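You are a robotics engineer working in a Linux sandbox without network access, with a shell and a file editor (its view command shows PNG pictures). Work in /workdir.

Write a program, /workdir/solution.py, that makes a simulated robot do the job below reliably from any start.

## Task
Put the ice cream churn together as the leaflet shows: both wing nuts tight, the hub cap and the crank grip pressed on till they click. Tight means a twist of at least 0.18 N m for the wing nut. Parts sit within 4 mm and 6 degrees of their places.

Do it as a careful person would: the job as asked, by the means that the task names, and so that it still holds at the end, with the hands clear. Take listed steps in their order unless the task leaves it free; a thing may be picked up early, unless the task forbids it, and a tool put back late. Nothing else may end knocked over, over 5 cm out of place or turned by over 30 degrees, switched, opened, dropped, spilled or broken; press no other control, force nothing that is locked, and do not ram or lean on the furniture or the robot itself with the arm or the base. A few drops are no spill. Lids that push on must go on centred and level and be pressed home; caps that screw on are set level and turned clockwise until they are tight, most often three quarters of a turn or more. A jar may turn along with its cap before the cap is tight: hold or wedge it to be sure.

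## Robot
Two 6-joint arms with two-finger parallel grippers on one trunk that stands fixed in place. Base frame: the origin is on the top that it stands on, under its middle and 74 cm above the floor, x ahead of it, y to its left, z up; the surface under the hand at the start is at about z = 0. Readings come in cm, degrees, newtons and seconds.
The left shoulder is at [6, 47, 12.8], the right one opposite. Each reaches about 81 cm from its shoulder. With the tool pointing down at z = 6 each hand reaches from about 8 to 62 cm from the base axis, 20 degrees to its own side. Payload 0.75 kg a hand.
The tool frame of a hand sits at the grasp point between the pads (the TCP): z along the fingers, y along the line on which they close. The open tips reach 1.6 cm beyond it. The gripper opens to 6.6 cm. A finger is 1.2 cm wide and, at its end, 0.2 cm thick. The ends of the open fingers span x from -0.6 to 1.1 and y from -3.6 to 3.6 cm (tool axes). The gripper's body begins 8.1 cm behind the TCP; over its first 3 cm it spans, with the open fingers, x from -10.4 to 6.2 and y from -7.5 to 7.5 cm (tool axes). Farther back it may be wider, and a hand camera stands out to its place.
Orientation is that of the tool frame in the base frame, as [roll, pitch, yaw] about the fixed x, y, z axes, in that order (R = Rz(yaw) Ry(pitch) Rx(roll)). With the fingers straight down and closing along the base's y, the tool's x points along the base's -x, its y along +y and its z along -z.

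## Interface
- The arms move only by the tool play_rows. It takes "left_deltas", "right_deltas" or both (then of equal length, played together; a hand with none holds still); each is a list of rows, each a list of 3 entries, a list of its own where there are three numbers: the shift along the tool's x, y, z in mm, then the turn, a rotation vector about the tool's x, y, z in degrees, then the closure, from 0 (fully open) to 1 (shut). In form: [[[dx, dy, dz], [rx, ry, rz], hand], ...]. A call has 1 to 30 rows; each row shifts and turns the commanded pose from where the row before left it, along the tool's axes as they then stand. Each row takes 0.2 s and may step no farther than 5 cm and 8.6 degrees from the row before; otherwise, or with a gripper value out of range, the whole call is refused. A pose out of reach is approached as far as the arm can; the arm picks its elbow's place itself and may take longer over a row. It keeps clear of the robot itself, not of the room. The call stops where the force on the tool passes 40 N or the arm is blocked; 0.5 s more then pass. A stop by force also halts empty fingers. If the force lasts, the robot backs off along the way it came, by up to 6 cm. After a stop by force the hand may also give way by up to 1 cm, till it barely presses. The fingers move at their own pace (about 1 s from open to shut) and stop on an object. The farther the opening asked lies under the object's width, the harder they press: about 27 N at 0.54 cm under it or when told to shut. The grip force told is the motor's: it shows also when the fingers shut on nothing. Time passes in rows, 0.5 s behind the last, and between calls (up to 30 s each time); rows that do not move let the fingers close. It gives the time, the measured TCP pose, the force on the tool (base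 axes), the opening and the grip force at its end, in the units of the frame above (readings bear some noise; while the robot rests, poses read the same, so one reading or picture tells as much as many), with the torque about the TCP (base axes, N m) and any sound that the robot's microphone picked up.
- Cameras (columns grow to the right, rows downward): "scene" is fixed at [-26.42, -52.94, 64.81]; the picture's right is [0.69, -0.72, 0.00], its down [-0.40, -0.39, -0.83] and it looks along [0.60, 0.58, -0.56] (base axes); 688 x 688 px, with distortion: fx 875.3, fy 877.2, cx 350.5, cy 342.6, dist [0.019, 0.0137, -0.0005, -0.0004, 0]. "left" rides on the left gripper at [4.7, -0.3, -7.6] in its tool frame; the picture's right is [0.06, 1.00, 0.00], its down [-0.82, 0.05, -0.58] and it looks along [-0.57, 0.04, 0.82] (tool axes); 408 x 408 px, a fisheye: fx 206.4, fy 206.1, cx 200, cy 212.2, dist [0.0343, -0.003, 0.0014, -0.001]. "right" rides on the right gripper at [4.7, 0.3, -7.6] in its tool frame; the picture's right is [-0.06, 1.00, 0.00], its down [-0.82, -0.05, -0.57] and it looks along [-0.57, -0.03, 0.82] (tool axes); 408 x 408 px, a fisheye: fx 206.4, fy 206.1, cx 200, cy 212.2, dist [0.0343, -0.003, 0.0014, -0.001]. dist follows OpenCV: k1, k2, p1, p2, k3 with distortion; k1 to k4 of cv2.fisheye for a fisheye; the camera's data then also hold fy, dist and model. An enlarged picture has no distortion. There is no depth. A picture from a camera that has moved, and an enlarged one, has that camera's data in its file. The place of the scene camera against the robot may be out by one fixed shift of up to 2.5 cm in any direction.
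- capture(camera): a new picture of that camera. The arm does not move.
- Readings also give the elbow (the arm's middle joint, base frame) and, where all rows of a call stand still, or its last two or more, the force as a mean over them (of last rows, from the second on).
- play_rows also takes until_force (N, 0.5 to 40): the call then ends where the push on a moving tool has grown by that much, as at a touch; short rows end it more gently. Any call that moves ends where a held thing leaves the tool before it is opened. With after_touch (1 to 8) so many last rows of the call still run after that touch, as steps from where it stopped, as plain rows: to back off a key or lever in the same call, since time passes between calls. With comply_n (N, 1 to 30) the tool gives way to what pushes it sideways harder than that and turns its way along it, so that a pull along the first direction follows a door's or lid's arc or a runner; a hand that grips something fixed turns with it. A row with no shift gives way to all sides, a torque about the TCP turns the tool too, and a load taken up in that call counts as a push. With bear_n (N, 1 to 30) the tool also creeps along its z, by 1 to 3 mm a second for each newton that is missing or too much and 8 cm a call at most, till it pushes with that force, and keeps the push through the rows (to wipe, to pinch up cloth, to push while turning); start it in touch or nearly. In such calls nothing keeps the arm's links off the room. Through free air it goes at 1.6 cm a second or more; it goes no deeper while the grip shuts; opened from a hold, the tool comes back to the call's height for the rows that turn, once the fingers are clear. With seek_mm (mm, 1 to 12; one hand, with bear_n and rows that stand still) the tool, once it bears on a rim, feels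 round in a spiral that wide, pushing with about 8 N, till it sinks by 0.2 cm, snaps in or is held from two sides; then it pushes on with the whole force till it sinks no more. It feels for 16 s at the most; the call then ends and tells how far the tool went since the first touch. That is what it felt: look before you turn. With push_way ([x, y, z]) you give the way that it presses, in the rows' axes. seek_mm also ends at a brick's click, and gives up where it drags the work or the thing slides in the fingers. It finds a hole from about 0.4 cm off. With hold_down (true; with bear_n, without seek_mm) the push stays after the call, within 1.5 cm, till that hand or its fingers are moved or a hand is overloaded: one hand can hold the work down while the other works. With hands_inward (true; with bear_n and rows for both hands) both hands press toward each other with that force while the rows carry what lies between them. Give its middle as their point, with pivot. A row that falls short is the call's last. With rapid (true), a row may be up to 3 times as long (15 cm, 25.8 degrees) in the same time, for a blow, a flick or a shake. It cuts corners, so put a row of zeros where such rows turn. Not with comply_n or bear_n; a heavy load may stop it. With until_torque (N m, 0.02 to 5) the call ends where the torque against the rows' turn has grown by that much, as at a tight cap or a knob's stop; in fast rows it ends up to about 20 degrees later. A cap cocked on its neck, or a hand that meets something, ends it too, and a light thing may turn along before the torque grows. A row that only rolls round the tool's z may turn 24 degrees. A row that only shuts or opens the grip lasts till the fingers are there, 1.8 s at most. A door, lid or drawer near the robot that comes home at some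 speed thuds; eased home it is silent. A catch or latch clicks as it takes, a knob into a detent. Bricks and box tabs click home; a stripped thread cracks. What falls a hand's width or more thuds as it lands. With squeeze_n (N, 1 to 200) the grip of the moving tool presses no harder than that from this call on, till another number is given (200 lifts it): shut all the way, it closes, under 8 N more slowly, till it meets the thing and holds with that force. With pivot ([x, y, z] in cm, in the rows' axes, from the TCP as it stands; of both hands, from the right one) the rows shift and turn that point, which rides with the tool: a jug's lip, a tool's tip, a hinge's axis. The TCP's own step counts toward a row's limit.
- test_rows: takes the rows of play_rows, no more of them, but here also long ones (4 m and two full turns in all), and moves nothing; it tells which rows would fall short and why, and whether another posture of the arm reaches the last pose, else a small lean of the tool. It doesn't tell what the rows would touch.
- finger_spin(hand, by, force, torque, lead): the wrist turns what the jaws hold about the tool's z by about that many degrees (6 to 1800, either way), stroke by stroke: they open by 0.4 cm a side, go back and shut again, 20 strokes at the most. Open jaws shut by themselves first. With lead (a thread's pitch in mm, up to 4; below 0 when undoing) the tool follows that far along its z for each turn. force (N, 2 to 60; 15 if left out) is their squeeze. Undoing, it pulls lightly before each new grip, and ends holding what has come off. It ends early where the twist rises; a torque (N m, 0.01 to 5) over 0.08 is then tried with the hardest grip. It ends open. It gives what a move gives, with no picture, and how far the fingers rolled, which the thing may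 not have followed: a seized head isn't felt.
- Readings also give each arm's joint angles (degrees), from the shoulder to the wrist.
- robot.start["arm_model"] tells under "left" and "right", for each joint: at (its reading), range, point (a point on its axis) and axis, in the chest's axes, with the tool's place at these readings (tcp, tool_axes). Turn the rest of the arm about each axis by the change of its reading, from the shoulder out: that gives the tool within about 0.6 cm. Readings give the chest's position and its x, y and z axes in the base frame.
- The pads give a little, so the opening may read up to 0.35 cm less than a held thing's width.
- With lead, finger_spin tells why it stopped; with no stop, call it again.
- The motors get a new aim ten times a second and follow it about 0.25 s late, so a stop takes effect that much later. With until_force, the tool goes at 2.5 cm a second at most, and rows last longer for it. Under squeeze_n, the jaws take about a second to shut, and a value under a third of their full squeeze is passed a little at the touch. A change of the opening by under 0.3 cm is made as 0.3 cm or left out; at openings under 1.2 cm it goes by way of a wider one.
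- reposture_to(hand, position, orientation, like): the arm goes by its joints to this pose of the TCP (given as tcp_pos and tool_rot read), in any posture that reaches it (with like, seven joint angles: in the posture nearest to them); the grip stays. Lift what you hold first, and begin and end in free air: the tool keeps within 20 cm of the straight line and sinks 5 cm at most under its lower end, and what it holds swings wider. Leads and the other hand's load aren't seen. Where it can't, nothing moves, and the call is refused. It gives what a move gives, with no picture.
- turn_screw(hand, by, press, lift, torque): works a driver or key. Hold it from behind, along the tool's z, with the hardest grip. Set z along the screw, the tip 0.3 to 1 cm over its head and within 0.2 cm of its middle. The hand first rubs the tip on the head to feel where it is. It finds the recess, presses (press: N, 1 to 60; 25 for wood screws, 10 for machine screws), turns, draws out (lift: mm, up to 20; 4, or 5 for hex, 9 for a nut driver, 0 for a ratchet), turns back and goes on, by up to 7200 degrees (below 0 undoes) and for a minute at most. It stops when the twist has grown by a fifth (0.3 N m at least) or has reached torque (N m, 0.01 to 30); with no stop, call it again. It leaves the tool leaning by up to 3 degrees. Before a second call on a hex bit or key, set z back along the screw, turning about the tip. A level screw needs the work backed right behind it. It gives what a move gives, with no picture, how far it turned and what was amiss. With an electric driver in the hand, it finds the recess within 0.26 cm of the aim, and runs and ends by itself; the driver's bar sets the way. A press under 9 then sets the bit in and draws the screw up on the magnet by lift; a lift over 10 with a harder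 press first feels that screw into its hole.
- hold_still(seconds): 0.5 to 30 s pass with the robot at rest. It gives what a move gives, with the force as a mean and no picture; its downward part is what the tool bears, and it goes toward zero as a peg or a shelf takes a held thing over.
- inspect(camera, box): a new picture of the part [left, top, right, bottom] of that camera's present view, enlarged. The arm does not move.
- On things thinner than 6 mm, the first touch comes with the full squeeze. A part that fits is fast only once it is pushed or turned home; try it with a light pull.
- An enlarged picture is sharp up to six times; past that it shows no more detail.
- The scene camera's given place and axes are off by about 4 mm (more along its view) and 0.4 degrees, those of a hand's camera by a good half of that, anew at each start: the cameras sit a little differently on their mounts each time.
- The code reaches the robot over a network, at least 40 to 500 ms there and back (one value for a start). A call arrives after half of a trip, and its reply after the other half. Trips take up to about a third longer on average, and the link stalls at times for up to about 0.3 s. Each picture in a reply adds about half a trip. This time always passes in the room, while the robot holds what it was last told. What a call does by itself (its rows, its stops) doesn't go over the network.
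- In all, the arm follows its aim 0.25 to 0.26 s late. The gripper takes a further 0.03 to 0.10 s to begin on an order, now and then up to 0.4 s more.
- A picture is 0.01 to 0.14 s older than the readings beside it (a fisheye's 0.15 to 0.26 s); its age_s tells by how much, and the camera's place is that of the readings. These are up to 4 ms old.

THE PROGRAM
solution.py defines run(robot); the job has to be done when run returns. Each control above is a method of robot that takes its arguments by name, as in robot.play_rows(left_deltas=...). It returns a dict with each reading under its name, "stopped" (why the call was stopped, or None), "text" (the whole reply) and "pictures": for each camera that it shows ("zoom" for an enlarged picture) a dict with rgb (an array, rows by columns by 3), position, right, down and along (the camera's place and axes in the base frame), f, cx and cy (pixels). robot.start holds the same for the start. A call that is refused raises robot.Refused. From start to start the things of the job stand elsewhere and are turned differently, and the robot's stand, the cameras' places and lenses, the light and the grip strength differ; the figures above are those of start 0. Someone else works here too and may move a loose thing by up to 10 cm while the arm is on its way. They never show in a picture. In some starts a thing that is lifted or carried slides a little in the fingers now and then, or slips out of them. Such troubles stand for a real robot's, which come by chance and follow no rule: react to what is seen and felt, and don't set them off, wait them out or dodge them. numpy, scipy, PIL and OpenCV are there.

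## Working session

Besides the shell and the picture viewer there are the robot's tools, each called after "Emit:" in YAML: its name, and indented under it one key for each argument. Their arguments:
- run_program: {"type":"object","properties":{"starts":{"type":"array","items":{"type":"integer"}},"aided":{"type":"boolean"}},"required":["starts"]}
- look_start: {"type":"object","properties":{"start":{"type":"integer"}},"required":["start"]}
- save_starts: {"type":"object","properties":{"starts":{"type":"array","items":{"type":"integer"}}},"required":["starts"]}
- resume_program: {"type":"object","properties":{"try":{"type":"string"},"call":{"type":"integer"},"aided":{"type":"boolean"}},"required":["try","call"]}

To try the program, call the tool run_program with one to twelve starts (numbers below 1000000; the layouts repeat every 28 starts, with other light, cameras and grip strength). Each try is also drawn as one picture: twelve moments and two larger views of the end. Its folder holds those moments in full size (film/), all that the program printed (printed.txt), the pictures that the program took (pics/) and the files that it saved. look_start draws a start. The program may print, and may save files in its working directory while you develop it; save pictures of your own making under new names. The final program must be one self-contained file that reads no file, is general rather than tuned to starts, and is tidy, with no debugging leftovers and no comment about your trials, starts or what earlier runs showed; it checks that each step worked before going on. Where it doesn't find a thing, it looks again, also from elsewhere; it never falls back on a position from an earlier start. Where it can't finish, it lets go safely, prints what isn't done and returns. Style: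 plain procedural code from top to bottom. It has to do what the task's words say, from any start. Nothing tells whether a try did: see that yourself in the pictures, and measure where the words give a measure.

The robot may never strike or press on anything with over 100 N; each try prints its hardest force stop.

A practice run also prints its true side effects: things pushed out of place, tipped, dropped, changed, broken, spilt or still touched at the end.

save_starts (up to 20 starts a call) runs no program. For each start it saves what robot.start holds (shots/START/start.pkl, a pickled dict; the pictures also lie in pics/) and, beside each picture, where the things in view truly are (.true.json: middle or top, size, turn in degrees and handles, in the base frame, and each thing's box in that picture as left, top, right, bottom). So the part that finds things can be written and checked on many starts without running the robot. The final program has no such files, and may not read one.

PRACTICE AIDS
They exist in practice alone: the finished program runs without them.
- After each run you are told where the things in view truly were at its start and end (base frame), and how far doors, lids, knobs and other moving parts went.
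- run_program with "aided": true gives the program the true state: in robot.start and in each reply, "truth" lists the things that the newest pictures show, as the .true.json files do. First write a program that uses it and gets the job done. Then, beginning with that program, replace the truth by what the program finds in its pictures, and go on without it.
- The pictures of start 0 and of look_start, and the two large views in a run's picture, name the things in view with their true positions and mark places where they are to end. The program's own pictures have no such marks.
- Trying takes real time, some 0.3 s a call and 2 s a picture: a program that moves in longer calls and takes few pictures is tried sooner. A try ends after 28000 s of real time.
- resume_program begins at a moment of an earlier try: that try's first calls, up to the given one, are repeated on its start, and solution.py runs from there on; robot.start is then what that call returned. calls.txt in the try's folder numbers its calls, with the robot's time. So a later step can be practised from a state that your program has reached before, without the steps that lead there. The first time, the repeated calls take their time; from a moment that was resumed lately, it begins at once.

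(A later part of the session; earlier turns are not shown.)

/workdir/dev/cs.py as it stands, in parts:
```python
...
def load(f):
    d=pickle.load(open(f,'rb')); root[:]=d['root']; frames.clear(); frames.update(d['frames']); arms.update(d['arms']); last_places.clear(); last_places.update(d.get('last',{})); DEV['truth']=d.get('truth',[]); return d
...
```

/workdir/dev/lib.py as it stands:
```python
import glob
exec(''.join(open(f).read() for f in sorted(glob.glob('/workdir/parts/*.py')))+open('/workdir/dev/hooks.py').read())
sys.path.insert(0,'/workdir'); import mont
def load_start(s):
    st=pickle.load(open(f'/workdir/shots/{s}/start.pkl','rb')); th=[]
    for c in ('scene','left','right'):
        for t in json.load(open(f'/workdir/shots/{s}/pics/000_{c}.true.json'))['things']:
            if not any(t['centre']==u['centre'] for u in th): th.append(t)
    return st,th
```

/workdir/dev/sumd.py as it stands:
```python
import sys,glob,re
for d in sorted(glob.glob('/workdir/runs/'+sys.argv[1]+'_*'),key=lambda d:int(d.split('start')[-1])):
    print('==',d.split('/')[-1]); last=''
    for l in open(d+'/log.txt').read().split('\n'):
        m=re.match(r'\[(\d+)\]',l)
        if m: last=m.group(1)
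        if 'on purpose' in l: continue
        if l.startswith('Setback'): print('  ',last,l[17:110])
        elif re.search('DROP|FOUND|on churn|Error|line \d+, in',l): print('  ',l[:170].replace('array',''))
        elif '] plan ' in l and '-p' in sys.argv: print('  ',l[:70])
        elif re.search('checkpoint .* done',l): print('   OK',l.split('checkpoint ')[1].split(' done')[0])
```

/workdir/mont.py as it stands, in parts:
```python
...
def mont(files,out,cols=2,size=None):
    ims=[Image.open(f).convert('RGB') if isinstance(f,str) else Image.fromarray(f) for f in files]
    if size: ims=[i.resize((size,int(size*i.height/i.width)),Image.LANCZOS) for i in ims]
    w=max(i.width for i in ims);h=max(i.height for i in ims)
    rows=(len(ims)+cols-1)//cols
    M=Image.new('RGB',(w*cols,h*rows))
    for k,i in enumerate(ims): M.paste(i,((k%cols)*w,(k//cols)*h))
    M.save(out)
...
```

Emit:
run_program:
  starts: [92,93,94,95,96,97,98,99]
  aided: true

```text
start 92: the program ran to its end; ended at 498 s after 215 calls; force stops 0; side effects: none; picture: runs/045_start92/film.png
truly, at the start (base frame, cm): churn tub middle [26.7, -6.2, 8.8], turned -90.0 degrees; freezer can middle [17.7, 30.4, 5.8], turned 61.0 degrees; dasher middle [42.0, 2.8, 9.0], turned 97.0 degrees; can lid middle [12.2, 12.4, 1.2], turned 11.0 degrees; churn bridge middle [41.4, -25.2, 0.6], turned -72.0 degrees; brass bush middle [19.7, 21.4, 1.1], turned 158.0 degrees; churn crank middle [10.4, 3.3, 1.4], turned 158.0 degrees; wing nut middle [43.5, -8.4, 0.8], turned -105.0 degrees; wing nut middle [23.0, -24.9, 0.8], turned -28.0 degrees; hub cap middle [36.5, -6.0, 0.9], turned -133.0 degrees; crank grip middle [10.7, -8.6, 1.2], turned 1.0 degrees; pump collar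 middle [32.8, -59.0, 1.7], turned -90.0 degrees; dasher block middle [36.8, 19.5, 1.2], turned -90.0 degrees; ice cream churn leaflet middle [58.0, -7.9, 13.3], turned -91.0 degrees; square pump jar middle [34.8, -68.0, 5.3], turned -84.0 degrees; dosing cup middle [23.3, -66.0, 2.6], turned -90.0 degrees
truly, at the end (base frame, cm): churn tub middle [26.7, -6.2, 8.8], turned -90.0 degrees; freezer can middle [12.9, -5.8, 4.0], turned 17.0 degrees; dasher middle [42.0, 2.8, 9.0], turned 97.0 degrees; can lid middle [12.2, 12.4, 1.2], turned 11.0 degrees; churn bridge middle [41.4, -25.2, 0.6], turned -72.0 degrees; brass bush middle [19.7, 21.4, 1.1], turned 158.0 degrees; churn crank middle [10.4, 3.3, 1.4], turned 158.0 degrees; wing nut middle [43.5, -8.4, 0.8], turned -105.0 degrees; wing nut middle [23.0, -24.9, 0.8], turned -28.0 degrees; hub cap middle [36.5, -6.0, 0.9], turned -133.0 degrees; crank grip middle [9.5, -10.4, 1.2], turned -73.0 degrees; dosing cup middle [23.3, -66.0, 2.6], turned -90.0 degrees; pump stand middle [27.3, -85.0, 1.5], turned -90.0 degrees; square pump jar middle [34.8, -68.0, 5.3], turned -84.0 degrees; pump collar middle [32.8, -59.0, 1.7], turned -90.0 degrees; dasher block middle [36.8, 19.5, 1.2], turned -90.0 degrees
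Setback with the can: dropped on purpose.
Setback with the can: the can is nowhere to be seen.

start 93: the program ran to its end; ended at 428 s after 226 calls; force stops 0; side effects: none; picture: runs/045_start93/film.png
truly, at the start (base frame, cm): churn tub middle [16.5, 2.6, 8.8], turned 97.0 degrees; freezer can middle [33.3, 6.9, 5.8], turned 8.0 degrees; dasher middle [29.1, 14.8, 9.0], turned 10.0 degrees; can lid middle [16.6, 25.6, 1.2], turned 65.0 degrees; churn bridge middle [43.7, -24.7, 0.6], turned 107.0 degrees; brass bush middle [14.4, 17.0, 1.1], turned -81.0 degrees; churn crank middle [14.1, -33.9, 1.4], turned 145.0 degrees; wing nut middle [28.0, 22.4, 0.8], turned -69.0 degrees; wing nut middle [26.2, -14.2, 0.8], turned 0.0 degrees; hub cap middle [6.6, -13.1, 0.9], turned 166.0 degrees; crank grip middle [34.2, -2.6, 1.2], turned -20.0 degrees; ice cream churn leaflet middle [56.3, 9.2, 13.3], turned -90.0 degrees; dasher block middle [36.8, 29.5, 1.2], turned -90.0 degrees; pump collar middle [32.8, -49.0, 1.7], turned -90.0 degrees; square pump jar middle [34.8, -58.0, 5.3], turned -84.0 degrees; dosing cup middle [23.3, -56.0, 2.6], turned -90.0 degrees
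truly, at the end (base frame, cm): churn tub middle [16.5, 2.6, 8.8], turned 97.0 degrees; freezer can middle [16.5, 2.7, 7.6], turned -43.0 degrees; dasher middle [29.8, 27.8, 2.6], turned -36.0 degrees; can lid middle [16.6, 25.6, 1.2], turned 65.0 degrees; churn bridge middle [43.7, -24.7, 0.6], turned 107.0 degrees; brass bush middle [14.4, 17.0, 1.1], turned -81.0 degrees; churn crank middle [14.1, -33.9, 1.4], turned 145.0 degrees; wing nut middle [26.5, 23.1, 0.7], turned -80.0 degrees; wing nut middle [26.2, -14.2, 0.8], turned 0.0 degrees; hub cap middle [6.6, -13.1, 0.9], turned 166.0 degrees; crank grip middle [34.2, -2.6, 1.2], turned -20.0 degrees; pump stand middle [27.3, -75.0, 1.5], turned -90.0 degrees; dosing cup middle [23.3, -56.0, 2.6], turned -90.0 degrees; square pump jar middle [34.8, -58.0, 5.3], turned -84.0 degrees; pump barrel middle [34.8, -89.0, 6.1], turned -90.0 degrees; pump collar middle [32.8, -49.0, 1.7], turned -90.0 degrees
Setback with the can: dropped on purpose.
Setback with the dasher: stopped in row 5 (left hand): the held thing left the tool; the commanded pose is now the measured one.
Setback with the dasher: no grasp leads the dasher to its place.
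Setback with the dasher: no grasp leads the dasher to its place.
Setback with the dasher: no grasp leads the dasher to its place.
Setback with the dasher: no grasp leads the dasher to its place.
Setback with the dasher: no grasp leads the dasher to its place.
Setback with the dasher: no grasp leads the dasher to its place.
Not done: dasher, lid, bridge, bush, first nut, second nut, crank, cap, grip.

start 94: the program ran to its end; ended at 912 s after 563 calls; force stops 0; side effects: none; picture: runs/045_start94/film.png
truly, at the start (base frame, cm): churn tub middle [36.4, -8.7, 8.8], turned -155.0 degrees; freezer can middle [38.8, 33.5, 5.8], turned 155.0 degrees; dasher middle [31.4, 19.0, 9.0], turned -79.0 degrees; can lid middle [19.3, -4.9, 1.2], turned -82.0 degrees; churn bridge middle [46.2, -37.0, 0.6], turned 115.0 degrees; brass bush middle [20.9, 22.2, 1.1], turned 66.0 degrees; churn crank middle [15.1, -19.3, 1.4], turned 66.0 degrees; wing nut middle [21.2, 16.8, 0.8], turned 31.0 degrees; wing nut middle [22.6, -24.2, 0.8], turned -90.0 degrees; hub cap middle [25.6, -46.0, 0.9], turned 20.0 degrees; crank grip middle [46.8, -23.0, 1.2], turned -142.0 degrees; pump collar middle [37.8, -59.0, 1.7], turned -90.0 degrees; dosing cup middle [28.3, -66.0, 2.6], turned -90.0 degrees; square pump jar middle [39.8, -68.0, 5.3], turned -84.0 degrees; dasher block middle [41.8, 19.5, 1.2], turned -90.0 degrees
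truly, at the end (base frame, cm): churn tub middle [36.4, -8.7, 8.8], turned -155.0 degrees; freezer can middle [36.5, -8.6, 7.6], turned -9.0 degrees; dasher middle [36.5, -8.5, 11.2], turned -156.0 degrees; can lid middle [33.3, -12.1, 10.7], turned -48.0 degrees; churn bridge middle [46.2, -37.0, 0.6], turned 115.0 degrees; brass bush middle [20.9, 22.2, 1.1], turned 66.0 degrees; churn crank middle [15.1, -19.3, 1.4], turned 66.0 degrees; wing nut middle [21.2, 16.8, 0.8], turned 31.0 degrees; wing nut middle [22.6, -24.2, 0.8], turned -90.0 degrees; hub cap middle [25.6, -46.0, 0.9], turned 20.0 degrees; crank grip middle [46.8, -23.0, 1.2], turned -142.0 degrees; dosing cup middle [28.3, -66.0, 2.6], turned -90.0 degrees; pump stand middle [32.3, -85.0, 1.5], turned -90.0 degrees; square pump jar middle [39.8, -68.0, 5.3], turned -84.0 degrees; pump collar middle [37.8, -59.0, 1.7], turned -90.0 degrees; dasher block middle [41.8, 19.5, 1.2], turned -90.0 degrees
Setback with the can: dropped on purpose.
Setback with the dasher: dropped on purpose.
Setback with the lid: dropped on purpose.
Setback with the lid: the lid is nowhere to be seen.

start 95: the program ran to its end; ended at 785 s after 455 calls; force stops 0; side effects: none; picture: runs/045_start95/film.png
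truly, at the start (base frame, cm): churn tub middle [23.7, 21.4, 8.8], turned -18.0 degrees; freezer can middle [17.6, 59.7, 5.8], turned 4.0 degrees; dasher middle [40.0, 22.0, 9.0], turned -40.0 degrees; can lid middle [40.7, 33.8, 1.2], turned -116.0 degrees; churn bridge middle [17.5, -9.9, 0.6], turned -34.0 degrees; brass bush middle [17.7, 36.3, 1.1], turned 107.0 degrees; churn crank middle [46.7, -4.4, 1.4], turned -148.0 degrees; wing nut middle [37.4, -3.8, 0.8], turned -153.0 degrees; wing nut middle [45.5, 6.6, 0.8], turned 158.0 degrees; hub cap middle [33.3, -8.3, 0.9], turned 166.0 degrees; crank grip middle [11.1, 4.6, 1.2], turned -161.0 degrees; pump collar middle [37.8, -29.0, 1.7], turned -90.0 degrees; dasher block middle [41.8, 49.5, 1.2], turned -90.0 degrees; ice cream churn leaflet middle [62.7, 25.0, 13.3], turned -90.0 degrees; dosing cup middle [28.3, -36.0, 2.6], turned -90.0 degrees; square pump jar middle [39.8, -38.0, 5.3], turned -84.0 degrees
truly, at the end (base frame, cm): churn tub middle [23.7, 21.4, 8.8], turned -18.0 degrees; freezer can middle [23.7, 21.4, 7.6], turned -26.0 degrees; dasher middle [23.8, 21.3, 11.2], turned 4.0 degrees; can lid middle [37.3, 24.2, 1.2], turned -15.0 degrees; churn bridge middle [17.5, -9.9, 0.6], turned -34.0 degrees; brass bush middle [17.7, 36.3, 1.1], turned 107.0 degrees; churn crank middle [46.7, -4.4, 1.4], turned -148.0 degrees; wing nut middle [37.4, -3.8, 0.8], turned -153.0 degrees; wing nut middle [45.5, 6.6, 0.8], turned 158.0 degrees; hub cap middle [33.3, -8.3, 0.9], turned 166.0 degrees; crank grip middle [11.1, 4.6, 1.2], turned -161.0 degrees; pump barrel middle [39.8, -69.0, 6.1], turned -90.0 degrees; pump stand middle [32.3, -55.0, 1.5], turned -90.0 degrees; pump plunger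 middle [39.8, -78.5, 6.0], turned -90.0 degrees; drying block middle [39.8, -76.0, 1.7], turned -90.0 degrees
Setback with the can: dropped on purpose.
Setback with the can: the can cannot be set down as it is held.
Setback with the can: stopped in row 6 (left hand): the held thing left the tool; the commanded pose is now the measured one.
Setback with the dasher: dropped on purpose.
Setback with the lid: the lid is not as it was.
Setback with the lid: dropped on purpose.
Setback with the lid: no grasp leads the lid to its place.
Setback with the lid: no grasp leads the lid to its place.
Setback with the lid: no grasp leads the lid to its place.
Setback with the lid: no grasp leads the lid to its place.
Setback with the lid: no grasp leads the lid to its place.
Not done: lid, bridge, bush, first nut, second nut, crank, cap, grip.

start 96: the program ran to its end; ended at 678 s after 290 calls; force stops 0; side effects: none; picture: runs/045_start96/film.png
truly, at the start (base frame, cm): churn tub middle [18.1, -0.9, 8.8], turned -16.0 degrees; freezer can middle [44.1, 10.3, 5.8], turned -179.0 degrees; dasher middle [14.7, 28.7, 9.0], turned -5.0 degrees; can lid middle [31.4, 21.1, 1.2], turned -120.0 degrees; churn bridge middle [35.1, -25.4, 0.6], turned -106.0 degrees; brass bush middle [34.3, 12.6, 1.1], turned 160.0 degrees; churn crank middle [25.5, -25.8, 1.4], turned -52.0 degrees; wing nut middle [14.0, -25.0, 0.8], turned 114.0 degrees; wing nut middle [17.0, -39.9, 0.8], turned 20.0 degrees; hub cap middle [41.1, -9.8, 0.9], turned 173.0 degrees; crank grip middle [43.3, -4.8, 1.2], turned -147.0 degrees; dasher block middle [41.8, 24.5, 1.2], turned -90.0 degrees; ice cream churn leaflet middle [60.7, 0.8, 13.3], turned -90.0 degrees; pump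 collar middle [37.8, -54.0, 1.7], turned -90.0 degrees; dosing cup middle [28.3, -61.0, 2.6], turned -90.0 degrees; square pump jar middle [39.8, -63.0, 5.3], turned -84.0 degrees
truly, at the end (base frame, cm): churn tub middle [18.1, -0.9, 8.8], turned -16.0 degrees; freezer can middle [18.2, -0.8, 7.6], turned 136.0 degrees; dasher middle [5.0, 27.6, 2.0], turned -71.0 degrees; can lid middle [31.4, 21.1, 1.2], turned -120.0 degrees; churn bridge middle [35.1, -25.4, 0.6], turned -106.0 degrees; brass bush middle [34.3, 12.6, 1.1], turned 160.0 degrees; churn crank middle [25.5, -25.8, 1.4], turned -52.0 degrees; wing nut middle [14.0, -25.0, 0.8], turned 114.0 degrees; wing nut middle [17.0, -39.9, 0.8], turned 20.0 degrees; hub cap middle [41.1, -9.8, 0.9], turned 173.0 degrees; crank grip middle [43.3, -4.8, 1.2], turned -147.0 degrees; dosing cup middle [28.3, -61.0, 2.6], turned -90.0 degrees; pump stand middle [32.3, -80.0, 1.5], turned -90.0 degrees; dasher block middle [41.8, 24.5, 1.2], turned -90.0 degrees; square pump jar middle [39.8, -63.0, 5.3], turned -84.0 degrees; pump collar middle [37.8, -54.0, 1.7], turned -90.0 degrees
Setback with the can: dropped on purpose.
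Setback with the dasher: dropped on purpose.
Setback with the dasher: the dasher is nowhere to be seen.

start 97: the program ran to its end; ended at 601 s after 256 calls; force stops 0; side effects: none; picture: runs/045_start97/film.png
truly, at the start (base frame, cm): churn tub middle [34.5, -0.7, 8.8], turned 174.0 degrees; freezer can middle [24.3, 39.9, 5.8], turned 51.0 degrees; dasher middle [22.7, 16.7, 9.0], turned -146.0 degrees; can lid middle [31.5, 16.5, 1.2], turned -108.0 degrees; churn bridge middle [29.1, -42.5, 0.6], turned 162.0 degrees; brass bush middle [28.2, 26.8, 1.1], turned -10.0 degrees; churn crank middle [41.3, -20.2, 1.4], turned 124.0 degrees; wing nut middle [36.2, -11.8, 0.8], turned 171.0 degrees; wing nut middle [19.6, -3.8, 0.8], turned -144.0 degrees; hub cap middle [17.0, -12.5, 0.9], turned 99.0 degrees; crank grip middle [12.0, -26.1, 1.2], turned -151.0 degrees; pump collar middle [37.8, -54.0, 1.7], turned -90.0 degrees; square pump jar middle [39.8, -63.0, 5.3], turned -84.0 degrees; dosing cup middle [28.3, -61.0, 2.6], turned -90.0 degrees; dasher block middle [41.8, 24.5, 1.2], turned -90.0 degrees; ice cream churn leaflet middle [62.7, 0.0, 13.3], turned -90.0 degrees
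truly, at the end (base frame, cm): churn tub middle [34.5, -0.7, 8.8], turned 174.0 degrees; freezer can middle [28.5, 14.7, 2.9], turned 51.0 degrees; dasher middle [21.3, 16.6, 9.0], turned -134.0 degrees; can lid middle [34.4, 33.0, 1.2], turned -33.0 degrees; churn bridge middle [29.1, -42.5, 0.6], turned 162.0 degrees; brass bush middle [28.1, 26.9, 1.1], turned -10.0 degrees; churn crank middle [41.3, -20.2, 1.4], turned 124.0 degrees; wing nut middle [36.2, -11.8, 0.8], turned 171.0 degrees; wing nut middle [19.6, -3.8, 0.8], turned -144.0 degrees; hub cap middle [17.0, -12.5, 0.9], turned 99.0 degrees; crank grip middle [12.0, -26.1, 1.2], turned -151.0 degrees; dosing cup middle [28.3, -61.0, 2.6], turned -90.0 degrees; pump stand middle [32.3, -80.0, 1.5], turned -90.0 degrees; square pump jar middle [39.8, -63.0, 5.3], turned -84.0 degrees; pump collar middle [37.8, -54.0, 1.7], turned -90.0 degrees; pump barrel middle [39.8, -94.0, 6.1], turned -90.0 degrees
Setback with the can: dropped on purpose.
Setback with the can: no grasp leads the can to its place.
Setback with the can: no grasp leads the can to its place.
Setback with the can: no grasp leads the can to its place.
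Setback with the can: no grasp leads the can to its place.
Setback with the can: no grasp leads the can to its place.
Setback with the can: no grasp leads the can to its place.
Not done: can, dasher, lid, bridge, bush, first nut, second nut, crank, cap, grip.

start 98: the program ran to its end; ended at 870 s after 339 calls; force stops 0; side effects: none; picture: runs/045_start98/film.png
truly, at the start (base frame, cm): churn tub middle [17.8, -5.9, 8.8], turned -153.0 degrees; freezer can middle [31.2, 16.9, 5.8], turned -148.0 degrees; dasher middle [29.7, 32.7, 9.0], turned 44.0 degrees; can lid middle [34.8, -16.8, 1.2], turned 47.0 degrees; churn bridge middle [48.3, -4.6, 0.6], turned -91.0 degrees; brass bush middle [17.3, 7.7, 1.1], turned -112.0 degrees; churn crank middle [30.4, -35.1, 1.4], turned 51.0 degrees; wing nut middle [43.1, -26.8, 0.8], turned 95.0 degrees; wing nut middle [38.6, -2.0, 0.8], turned 116.0 degrees; hub cap middle [23.5, -22.5, 0.9], turned -135.0 degrees; crank grip middle [60.7, -27.7, 1.2], turned -148.0 degrees; dasher block middle [41.8, 19.5, 1.2], turned -90.0 degrees; ice cream churn leaflet middle [62.0, -0.5, 13.3], turned -89.0 degrees
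truly, at the end (base frame, cm): churn tub middle [17.8, -5.9, 8.8], turned -153.0 degrees; freezer can middle [17.7, -5.9, 7.6], turned -174.0 degrees; dasher middle [14.3, 9.8, 2.0], turned 7.0 degrees; can lid middle [34.8, -16.8, 1.2], turned 47.0 degrees; churn bridge middle [48.3, -4.6, 0.6], turned -91.0 degrees; brass bush middle [17.7, 7.8, 1.1], turned -116.0 degrees; churn crank middle [30.4, -35.1, 1.4], turned 51.0 degrees; wing nut middle [43.1, -26.8, 0.8], turned 95.0 degrees; wing nut middle [38.6, -2.0, 0.8], turned 116.0 degrees; hub cap middle [23.5, -22.5, 0.9], turned -135.0 degrees; crank grip middle [60.7, -27.7, 1.2], turned -148.0 degrees; dosing cup middle [28.3, -66.0, 2.6], turned -90.0 degrees; pump stand middle [32.3, -85.0, 1.5], turned -90.0 degrees; square pump jar middle [39.8, -68.0, 5.3], turned -84.0 degrees; dasher block middle [41.8, 19.5, 1.2], turned -90.0 degrees; pump collar middle [37.8, -59.0, 1.7], turned -90.0 degrees
Setback with the can: dropped on purpose.
Setback with the dasher: dropped on purpose.
Setback with the dasher: no grasp leads the dasher to its place.
Setback with the dasher: no grasp leads the dasher to its place.
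Setback with the dasher: the dasher is nowhere to be seen.

start 99: the program ran to its end; ended at 1145 s after 752 calls; force stops 0; side effects: ch dasher was dropped, not set down; ch can was dropped, not set down; ch bush was dropped, not set down; ch bridge was dropped, not set down; picture: runs/045_start99/film.png
truly, at the start (base frame, cm): churn tub middle [27.0, 3.3, 8.8], turned -90.0 degrees; freezer can middle [11.2, 9.8, 5.8], turned 7.0 degrees; dasher middle [45.5, 35.4, 9.0], turned -167.0 degrees; can lid middle [21.0, 34.8, 1.2], turned 106.0 degrees; churn bridge middle [30.1, -39.3, 0.6], turned 162.0 degrees; brass bush middle [42.5, 9.2, 1.1], turned 167.0 degrees; churn crank middle [11.4, -15.1, 1.4], turned -74.0 degrees; wing nut middle [37.0, 8.0, 0.8], turned 62.0 degrees; wing nut middle [31.9, -17.7, 0.8], turned 17.0 degrees; hub cap middle [40.6, -1.1, 0.9], turned 48.0 degrees; crank grip middle [23.3, -14.2, 1.2], turned -118.0 degrees; dasher block middle [36.8, 24.5, 1.2], turned -90.0 degrees; ice cream churn leaflet middle [57.7, 0.0, 13.3], turned -90.0 degrees; pump collar middle [32.8, -54.0, 1.7], turned -90.0 degrees
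truly, at the end (base frame, cm): churn tub middle [27.0, 3.3, 8.8], turned -90.0 degrees; freezer can middle [27.0, 3.4, 7.6], turned 98.0 degrees; dasher middle [27.0, 3.4, 11.2], turned 0.0 degrees; can lid middle [27.0, 3.4, 13.9], turned 34.0 degrees; churn bridge middle [27.0, 3.4, 16.2], turned 91.0 degrees; brass bush middle [44.5, -15.0, 1.2], turned 121.0 degrees; churn crank middle [9.5, -15.0, 1.4], turned -28.0 degrees; wing nut middle [36.0, 7.7, 0.7], turned 104.0 degrees; wing nut middle [31.9, -17.7, 0.8], turned 17.0 degrees; hub cap middle [39.0, 3.2, 0.9], turned 44.0 degrees; crank grip middle [8.2, -7.9, 1.2], turned 29.0 degrees; pump collar middle [32.8, -54.0, 1.7], turned -90.0 degrees; square pump jar middle [34.8, -63.0, 5.3], turned -84.0 degrees; dosing cup middle [23.3, -61.0, 2.6], turned -90.0 degrees
Setback with the can: dropped on purpose.
Setback with the dasher: dropped on purpose.
Setback with the dasher: the right arm does not reach there.
Setback with the lid: stopped in row 7 (left hand): the held thing left the tool; the commanded pose is now the measured one.
Setback with the lid: dropped on purpose.
Setback with the bridge: dropped on purpose.
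Setback with the bridge: no grasp leads the bridge to its place.
Setback with the bridge: no grasp leads the bridge to its place.
Setback with the bush: dropped on purpose.
Setback with the bush: the bush is nowhere to be seen.
```

```bash
cd /workdir; python dev/sumd.py 045 -p; cat dev/m.py; ls runs/045_start92 runs/045_start92/film
```

```text
== 045_start92
   [42] plan can left tilt 20 None
   [64] DROP can way [18.43  4.55 36.03] lean 17 tub [26.67 -6.34]
   [83]   on churn? can 0.41183859667781286 [-1.7   0.04 -1.35] 23.651091268235415
   [142] NOTFOUND ['can'] [([12.9, -5.8, 4.0], 17.0, 78)] 
   142 can: the can is nowhere to be seen.
   [157]   on churn? can 0.4108176424791992 [-2.48  1.55 -0.91] 21.981345282251652
   [215] NOTFOUND ['can'] [([12.9, -5.8, 4.0], 17.0, 78)] 
== 045_start93
   [65] plan can left tilt 10 None
   [87] DROP can way [16.88  2.86 16.84] lean 0 tub [16.74  2.86]
   [110]   on churn? can 0.7994758314750027 [-0.03  0.05  0.11] 0.31373219091700066
   OK can
   [116] plan dasher left tilt 20 None
   135 dasher: stopped in row 5 (left hand): the held thing left the tool; the commanded pose is now
   [147] FOUND ['dasher'] [([29.8, 27.8, 2.6], -36.0, 87)] (([30.24, 28.02,  2.56]), np.float64(86.7604650694996))
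   147 dasher: no grasp leads the dasher to its place.
   [185] FOUND ['dasher'] [([29.8, 27.8, 2.6], -36.0, 87)] (([30.18, 27.97,  2.38]), np.float64(87.86003442170004))
   185 dasher: no grasp leads the dasher to its place.
   [195] FOUND ['dasher'] [([29.8, 27.8, 2.6], -36.0, 87)] (([30.27, 28.01,  2.49]), np.float64(87.23783505781078))
   195 dasher: no grasp leads the dasher to its place.
   [205] FOUND ['dasher'] [([29.8, 27.8, 2.6], -36.0, 87)] (([30.3 , 27.99,  2.45]), np.float64(87.44987654201448))
   205 dasher: no grasp leads the dasher to its place.
   [215] FOUND ['dasher'] [([29.8, 27.8, 2.6], -36.0, 87)] (([30.28, 27.99,  2.48]), np.float64(87.2687946431249))
   215 dasher: no grasp leads the dasher to its place.
   [225] FOUND ['dasher'] [([29.8, 27.8, 2.6], -36.0, 87)] (([30.29, 28.01,  2.43]), np.float64(87.61536592690109))
   225 dasher: no grasp leads the dasher to its place.
== 045_start94
   [91] plan can left tilt 36 None
   [112] DROP can way [41.74 27.76 17.9 ] lean 7 tub [36.67 -8.35]
   [125] FOUND ['can'] [([40.0, 38.6, 3.0], -177.0, 90)] (([39.96, 39.03,  2.87]), np.float64(91.0450399697331))
   [125] plan can left tilt -45 None
   OK can
   [178] plan dasher left tilt 45 None
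   [199] DROP dasher way [33.29 -2.23 31.52] lean 4 tub [36.64 -8.38]
   [218]   on churn? dasher 0.3653996584618466 [-0.78  7.08  4.34] 0.9833873156575185
   [222] FOUND ['dasher'] [([27.5, 5.1, 2.0], -147.0, 90)] (([27.61,  5.54,  1.88]), np.float64(90.35060379937639))
   [222] plan dasher left tilt -38 [14.  8.  0.]
   [261] plan dasher right tilt 20 None
   OK dasher
   [327] plan lid right tilt 10 None
   [348] DROP lid way [ 33.86 -11.09  28.57] lean 3 tub [36.47 -8.33]
   [368]   on churn? lid 0.29559897085251213 [ 0.01 -0.05 -0.18] 2.8991869377853026
   [458] NOTFOUND ['lid'] [([33.3, -12.1, 10.7], -48.0, 73)] 
   458 lid: the lid is nowhere to be seen.
   [474]   on churn? lid 0.34139941925960476 [-0.01 -0.01 -0.15] 3.5233249750847713
   [563] NOTFOUND ['lid'] [([33.3, -12.1, 10.7], -48.0, 73)] 
== 045_start95
   [79] plan can left tilt 10 None
   [101] DROP can way [32.05 41.08 19.71] lean 3 tub [24.07 21.51]
   [107] FOUND ['can'] [([42.8, 32.4, 3.0], 64.0, 90)] (([42.97, 32.33,  3.  ]), np.float64(89.78577747428707))
   [107] plan can left tilt 100 [21.93  6.07  2.95]
   129 can: the can cannot be set down as it is held.
   138 can: stopped in row 6 (left hand): the held thing left the tool; the commanded pose is now th
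   [157]   on churn? can 0.3521967051425276 [-1.01  4.12  0.35] 48.860403972342944
   [161] FOUND ['can'] [([9.8, 15.4, 2.9], -74.0, 90)] (([10.  , 15.38,  3.01]), np.float64(89.66288423799264))
   [161] plan can left tilt 110 [21.93  6.07  2.95]
   [199] plan can right tilt 52 None
   OK can
   [262] plan dasher left tilt 10 None
   [283] DROP dasher way [24.37 21.92 27.57] lean 1 tub [24.23 21.84]
   [301]   on churn? dasher 0.5675005207810777 [0.17 0.17 0.08] 0.21407407067338094
   OK dasher
   [309] plan lid left tilt 0 None
   316 lid: the lid is not as it was.
   [321] FOUND ['lid'] [([42.8, 26.6, 1.2], -138.0, 0)] (([43.4 , 27.01,  1.1 ]), np.float64(0.04357333796594977))
   [321] plan lid left tilt 0 None
   [340] DROP lid way [41.26 25.82 15.77] lean 5 tub [24.24 21.96]
   [362] FOUND ['lid'] [([37.3, 24.2, 1.2], -15.0, 180)] (([37.94, 24.79,  1.09]), np.float64(179.91120978278485))
   362 lid: no grasp leads the lid to its place.
   [384] FOUND ['lid'] [([37.3, 24.2, 1.2], -15.0, 180)] (([37.94, 24.82,  1.09]), np.float64(179.92510022831337))
   384 lid: no grasp leads the lid to its place.
   [407] FOUND ['lid'] [([37.3, 24.2, 1.2], -15.0, 180)] (([37.93, 24.82,  1.09]), np.float64(179.91290426045774))
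   407 lid: no grasp leads the lid to its place.
   [430] FOUND ['lid'] [([37.3, 24.2, 1.2], -15.0, 180)] (([37.94, 24.82,  1.09]), np.float64(179.91843970742374))
   430 lid: no grasp leads the lid to its place.
   [454] FOUND ['lid'] [([37.3, 24.2, 1.2], -15.0, 180)] (([37.93, 24.81,  1.09]), np.float64(179.9197094613505))
   454 lid: no grasp leads the lid to its place.
== 045_start96
   [70] plan can left tilt 10 None
   [92] DROP can way [17.21  2.52 22.77] lean 2 tub [18.09 -1.06]
   [113]   on churn? can 0.7994456247300684 [-0.56 -0.03  0.08] 2.3537385564268294
   OK can
   [122] plan dasher left tilt 20 None
   [146] DROP dasher way [18.44  3.82 26.98] lean 1 tub [18.13 -1.05]
   [167]   on churn? dasher 0.38401064487938097 [ 0.28 -2.58 -3.69] 2.780449932232678
   [220] NOTFOUND ['dasher'] [([5.0, 27.6, 2.0], -71.0, 90)] 
   220 dasher: the dasher is nowhere to be seen.
   [237]   on churn? dasher 0.41932185885918344 [ 0.32 -6.68  1.16] 5.5109652200849695
   [290] NOTFOUND ['dasher'] [([5.0, 27.6, 2.0], -71.0, 90)] 
== 045_start97
   [74] plan can left tilt 20 None
   [93] DROP can way [36.54 11.92 19.73] lean 1 tub [34.25 -0.42]
   [115]   on churn? can 0.3858860822543928 [-5.76  1.08  2.11] 54.550708546564366
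   [119] FOUND ['can'] [([28.5, 14.7, 2.9], 51.0, 90)] (([28.19, 15.07,  2.95]), np.float64(90.35102965409524))
   119 can: no grasp leads the can to its place.
   [135]   on churn? can 0.3792264521056084 [-3.87 -1.22  0.76] 37.6454813394592
   [139] FOUND ['can'] [([28.5, 14.7, 2.9], 51.0, 90)] (([28.22, 15.03,  2.95]), np.float64(90.35497227007822))
   139 can: no grasp leads the can to its place.
   [155]   on churn? can 0.3789345408475688 [-3.19 -2.57  1.11] 34.79681760797274
   [163] FOUND ['can'] [([28.5, 14.7, 2.9], 51.0, 90)] (([28.42, 15.04,  2.83]), np.float64(91.40336075738401))
   163 can: no grasp leads the can to its place.
   [180]   on churn? can 0.41800477636161776 [-2.9  -3.39  1.03] 41.458635307543844
   [188] FOUND ['can'] [([28.5, 14.7, 2.9], 51.0, 90)] (([28.46, 15.02,  2.84]), np.float64(91.3221900301307))
   188 can: no grasp leads the can to its place.
   [205]   on churn? can 0.3944765158024229 [-2.78 -4.96  3.21] 43.95673901653154
   [213] FOUND ['can'] [([28.5, 14.7, 2.9], 51.0, 90)] (([28.48, 15.04,  2.83]), np.float64(91.37797874568169))
   213 can: no grasp leads the can to its place.
   [227]   on churn? can 0.4970829697391142 [-1.56 -4.04  1.12] 40.1937425487945
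   [255] FOUND ['can'] [([28.5, 14.7, 2.9], 51.0, 90)] (([28.47, 15.12,  2.9 ]), np.float64(90.68027889322757))
   255 can: no grasp leads the can to its place.
== 045_start98
   [73] plan can left tilt 20 None
   [94] DROP can way [17.79 -5.88 17.28] lean 1 tub [17.89 -5.98]
   [115]   on churn? can 0.7739622166271204 [-0.05 -0.01  0.13] 0.7969479579035836
   OK can
   [124] plan dasher left tilt 28 None
   [151] DROP dasher way [16.4  -2.86 29.74] lean 1 tub [17.96 -6.02]
   [170]   on churn? dasher 0.37109309944833296 [-1.42 -4.2  -1.51] 5.665262644449882
   [174] FOUND ['dasher'] [([14.3, 9.8, 2.0], 7.0, 90)] (([14.45,  9.8 ,  1.91]), np.float64(90.17677982486039))
   174 dasher: no grasp leads the dasher to its place.
   [189]   on churn? dasher 0.14707026627425954 [-1.29 -7.67 -0.99] 86.43845969186303
   [192] FOUND ['dasher'] [([14.3, 9.8, 2.0], 7.0, 90)] (([14.45,  9.8 ,  1.91]), np.float64(90.18809380762895))
   192 dasher: no grasp leads the dasher to its place.
   [206]   on churn? dasher 0.16181111393835648 [-1.16 -7.22 -0.11] 91.77760239949689
   [265] NOTFOUND ['dasher'] [([14.3, 9.8, 2.0], 7.0, 90)] 
   265 dasher: the dasher is nowhere to be seen.
   [280]   on churn? dasher 0.1638939265289092 [-1.4  -7.95 -0.08] 95.78084058885547
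   [339] NOTFOUND ['dasher'] [([14.3, 9.8, 2.0], 7.0, 90)] 
== 045_start99
   [37] plan can left tilt 10 None
   [57] DROP can way [15.8   8.2  21.06] lean 3 tub [27.25  3.58]
   [78]   on churn? can 0.40280363054906926 [ 0.55  2.25 -0.92] 31.076116154935935
   [82] FOUND ['can'] [([16.5, -4.0, 3.0], 5.0, 90)] (([16.64, -3.77,  2.98]), np.float64(90.07990008850014))
   [82] plan can right tilt 52 None
   OK can
   [143] plan dasher left tilt 20 None
   [164] DROP dasher way [38.16 14.68 24.12] lean 2 tub [27.12  3.59]
   [173] FOUND ['dasher'] [([36.2, 1.4, 2.0], -177.0, 90)] (([36.39,  1.72,  1.89]), np.float64(90.28949227370649))
   [173] plan dasher right tilt -38 None
   180 dasher: the right arm does not reach there.
   [184] plan dasher right tilt -45 None
   OK dasher
   [249] plan lid left tilt 0 None
   271 lid: stopped in row 7 (left hand): the held thing left the tool; the commanded pose is now th
   [275] FOUND ['lid'] [([28.8, 25.1, 1.2], 94.0, 0)] (([28.98, 25.36,  1.1 ]), np.float64(0.07257271124504508))
   [275] plan lid left tilt 0 None
   [295] DROP lid way [27.21  3.64 23.68] lean 1 tub [27.3   3.52]
   [318]   on churn? lid 0.7193728291072347 [0.06 0.02 0.06] 1.2089896687091086
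   OK lid
   [324] plan bridge right tilt 20 None
   [348] DROP bridge way [25.97 -7.83 22.28] lean 2 tub [27.3  3.5]
   [370]   on churn? bridge 0.3704336077551032 [ 3.51 -1.88 -2.73] 54.04942930976662
   [373] FOUND ['bridge'] [([35.2, -6.7, 0.6], -152.0, 0)] (([35.48, -6.42,  0.54]), np.float64(0.17468353670148243))
   373 bridge: no grasp leads the bridge to its place.
   [375] FOUND ['bridge'] [([35.2, -6.7, 0.6], -152.0, 0)] (([35.48, -6.43,  0.54]), np.float64(0.171732302114283))
   375 bridge: no grasp leads the bridge to its place.
   [382] FOUND ['bridge'] [([35.2, -6.7, 0.6], -152.0, 0)] (([35.4 , -6.55,  0.53]), np.float64(0.10372341637014022))
   [382] plan bridge right tilt -20 None
   OK bridge
   [432] plan bush left tilt 10 None
   [454] DROP bush way [29.67  6.38 23.59] lean 2 tub [27.34  3.65]
   [477]   on churn? bush 0.3159520383308541 [-0.44  1.17 -1.13] 47.874454523940365
   [604] NOTFOUND ['bush'] [([44.5, -15.0, 1.2], 121.0, 68)] 
   604 bush: the bush is nowhere to be seen.
   [621]   on churn? bush 0.3131694676712596 [ 0.39  1.08 -0.93] 44.441258467311954
   [752] NOTFOUND ['bush'] [([44.5, -15.0, 1.2], 121.0, 68)] 
import sys,glob; sys.path.insert(0,'/workdir'); import mont
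run=sorted(glob.glob('/workdir/runs/'+sys.argv[1]+'*'))[-1] if sys.argv[1]!='-' else sorted(glob.glob('/workdir/runs/*'))[-1]
fs=[f'{run}/looks/{int(a):03d}.jpg' for a in sys.argv[4:]]
mont.mont(fs,'/workdir/pics/a.png',int(sys.argv[2]),int(sys.argv[3]))
runs/045_start92:
calls.txt
ck_end.pkl
ck_lost.pkl
film
film.png
log.txt
looks
pics
printed.txt
solution.py

runs/045_start92/film:
00_0s.png
01_35s.png
02_54s.png
03_77s.png
04_108s.png
05_133s.png
06_177s.png
07_211s.png
08_277s.png
09_365s.png
10_408s.png
11_498s.png/workdir/dev/sumd.py:9: SyntaxWarning: invalid escape sequence '\d'
  elif re.search('DROP|FOUND|on churn|Error|line \d+, in',l): print('  ',l[:170].replace('array',''))
```

```bash
cd /workdir; cat mont.py; python - <<'E'
import glob,sys
sys.path.insert(0,'/workdir'); import mont
fs=[sorted(glob.glob(f'runs/045_start{s}/film/*.png'))[-1] for s in (92,93,94,96,97,98)]
mont.mont(fs,'/workdir/pics/a.png',3,560)
E
```

```text
import sys
from PIL import Image
def mont(files,out,cols=2,size=None):
    ims=[Image.open(f).convert('RGB') if isinstance(f,str) else Image.fromarray(f) for f in files]
    if size: ims=[i.resize((size,int(size*i.height/i.width)),Image.LANCZOS) for i in ims]
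    w=max(i.width for i in ims);h=max(i.height for i in ims)
    rows=(len(ims)+cols-1)//cols
    M=Image.new('RGB',(w*cols,h*rows))
    for k,i in enumerate(ims): M.paste(i,((k%cols)*w,(k//cols)*h))
    M.save(out)
if __name__=='__main__':
    mont(sys.argv[4:],sys.argv[1],int(sys.argv[2]),int(sys.argv[3]) or None)
```

View /workdir/pics/a.png

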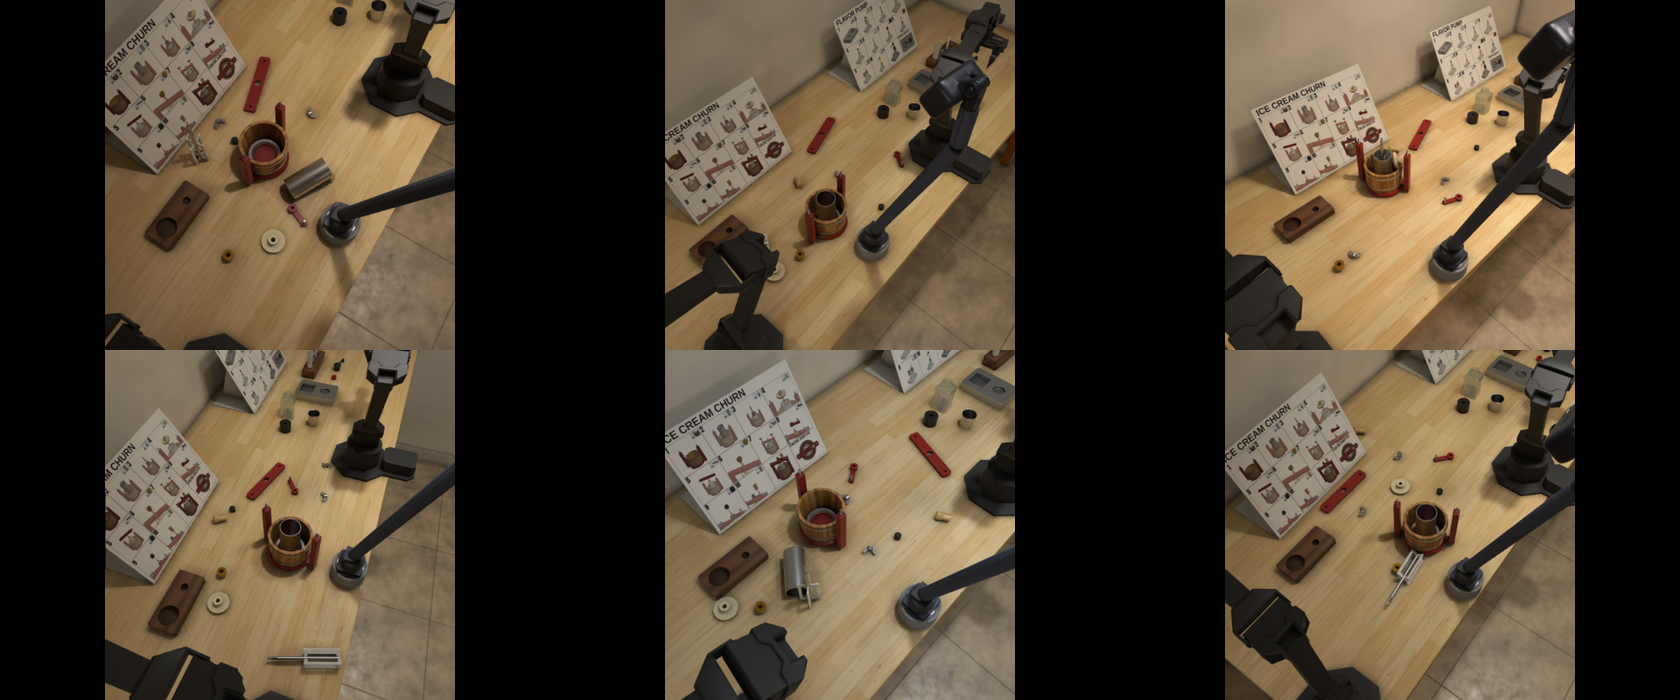

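```bash
cd /workdir; awk '/^\[107\] plan/,/^\[139\]/' runs/045_start95/log.txt | cut -c1-170 | grep -v "sink" | head -50; cat dev/t5.py | head -40; python - <<'E'
import json
L=json.load(open('/workdir/dev/layouts.json')); print(L['0'][0])
E
```

```text
[107] plan can left tilt 100 [21.93  6.07  2.95]
[112]   pic 47 left camera f206 block 0.77 can 0.50
[112]   pic 48 left camera f671 can 0.72
[112]   pic 49 scene f4467 can 0.69
[113]   ends left 2 0.003271521259364807
[113]   pic 50
[114]   ends scene 0 -0.10643423961308729
[114]   pic 51
[115]   ends scene 2 -0.177972072124581
[115]   pic 52
[119]   pic 53 left camera f206 can 0.65 block 0.68
[119]   pic 54 left camera f562 can 0.72
[126]   held 5.63
[129]   pic 55 left camera f206 
[129]   pic 56 left camera f449 
[129]   pic 57 scene f4483 can 0.69
Setback with the can: the can cannot be set down as it is held.
[130]   opening 5.63
[134]   pic 58 left camera f206 
[134]   pic 59 left camera f418 
[134]   pic 60 scene f4505 
[135]   pic 61 left camera f95 
[135]   caught up can 0
[136]   pic 62 scene f4353 can 0.72
[136]   caught up can 0.7203499719465426
[138] play_rows stopped: stopped in row 6 (left hand): the held thing left the tool; the commanded pose is now the measured one ['stopped in row 6 (left hand): the held t
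Setback with the can: stopped in row 6 (left hand): the held thing left the tool; the commanded pose is now the measured one.
[139]   opening 0.0
exec(open('/workdir/dev/lib.py').read()); exec(open('/workdir/dev/common.py').read())
L=json.load(open('/workdir/dev/layouts.json'))
def setup(s,seed=0):
    st,_=load_start(s); begin_belief(st); rng=np.random.default_rng(seed+s)
    nuts=['first nut','second nut']
    for t in L[str(s)]:
        if t['name'] in FULL:
            k=FULL[t['name']]; n=nuts.pop(0) if k=='nut' else k
            Ts=truth_poses(t); T=Ts[0]
            if t['tilt']>20: T=Ts[[0,2][rng.integers(2)] if k=='nut' else [1,3][rng.integers(2)]]
            rest(n,T,0.1,1)
if __name__=='__main__':
  for s in eval(sys.argv[1]):
    setup(s); out=[]; t0=time.time()
    for n in PARTS:
        if kind(n)!='nut' and len(sys.argv)>2: assume(n,'tub',seats_for(n,SEATS[kind(n)][1])[0],0.1,1) if PARTS.index(n)<5 else 0; continue
        if len(sys.argv)>3: frames[n]['pose']=on_table(n,place_of(n)@rz(18))
        local=seats_for(n,SEATS[kind(n)][1]); legs=[]
        try:
            for _ in range(5):
                c=0; pl=plan_move(n,place_of('tub')@local,SEATS[kind(n)][3]+2,0); hand,same,g,stop=pl or plan_pinch(n,0); legs.append(('' if pl else 'PINCH')+'%s%d'%(hand[0],round(deg(np.arctan2(-g[2,0],-g[2,2])))))
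                if not legs[1:]: c0=c
                if stop is None: break
                T=settled(n,stop[0]); assume(n,None,on_table(n,T@rz(18)) if kind(n)=='nut' and on_its_side(T) else T,0.1,1)
            out.append('%s %s'%(kind(n)[:3],'>'.join(legs)))
        except Setback as e: out.append('%s FAIL %s'%(n.upper(),middle_of(n).round()))
        assume(n,'tub',local[0],0.1,1)
        try:
            if kind(n)=='nut': out.append('s%d'%choose_stance(n,apply(place_of(n),(0,0,.9)),np.array([[-145], [-115], [-85]]) + np.linspace(0, STROKE + 10, 9),5.3)[1][1])
            if n in('cap','grip'): choose_stance(n,apply(place_of(n),(0,0,MESHES[n]['points'][:,2].max())),np.array([[-90],[90]]),0)
        except Setback as e: out.append('NOSTANCE')
    print(s,'%.0fs'%(time.time()-t0),'|'.join(out),flush=True)
{'name': 'churn tub', 'centre': [18.2, 3.6, 8.8], 'size': [18.2, 13.2, 17.6], 'yaw': -101.0, 'tilt': 0, 'foot_top_z': [0.0, 17.6], 'box': [205, 296, 332, 515]}
```

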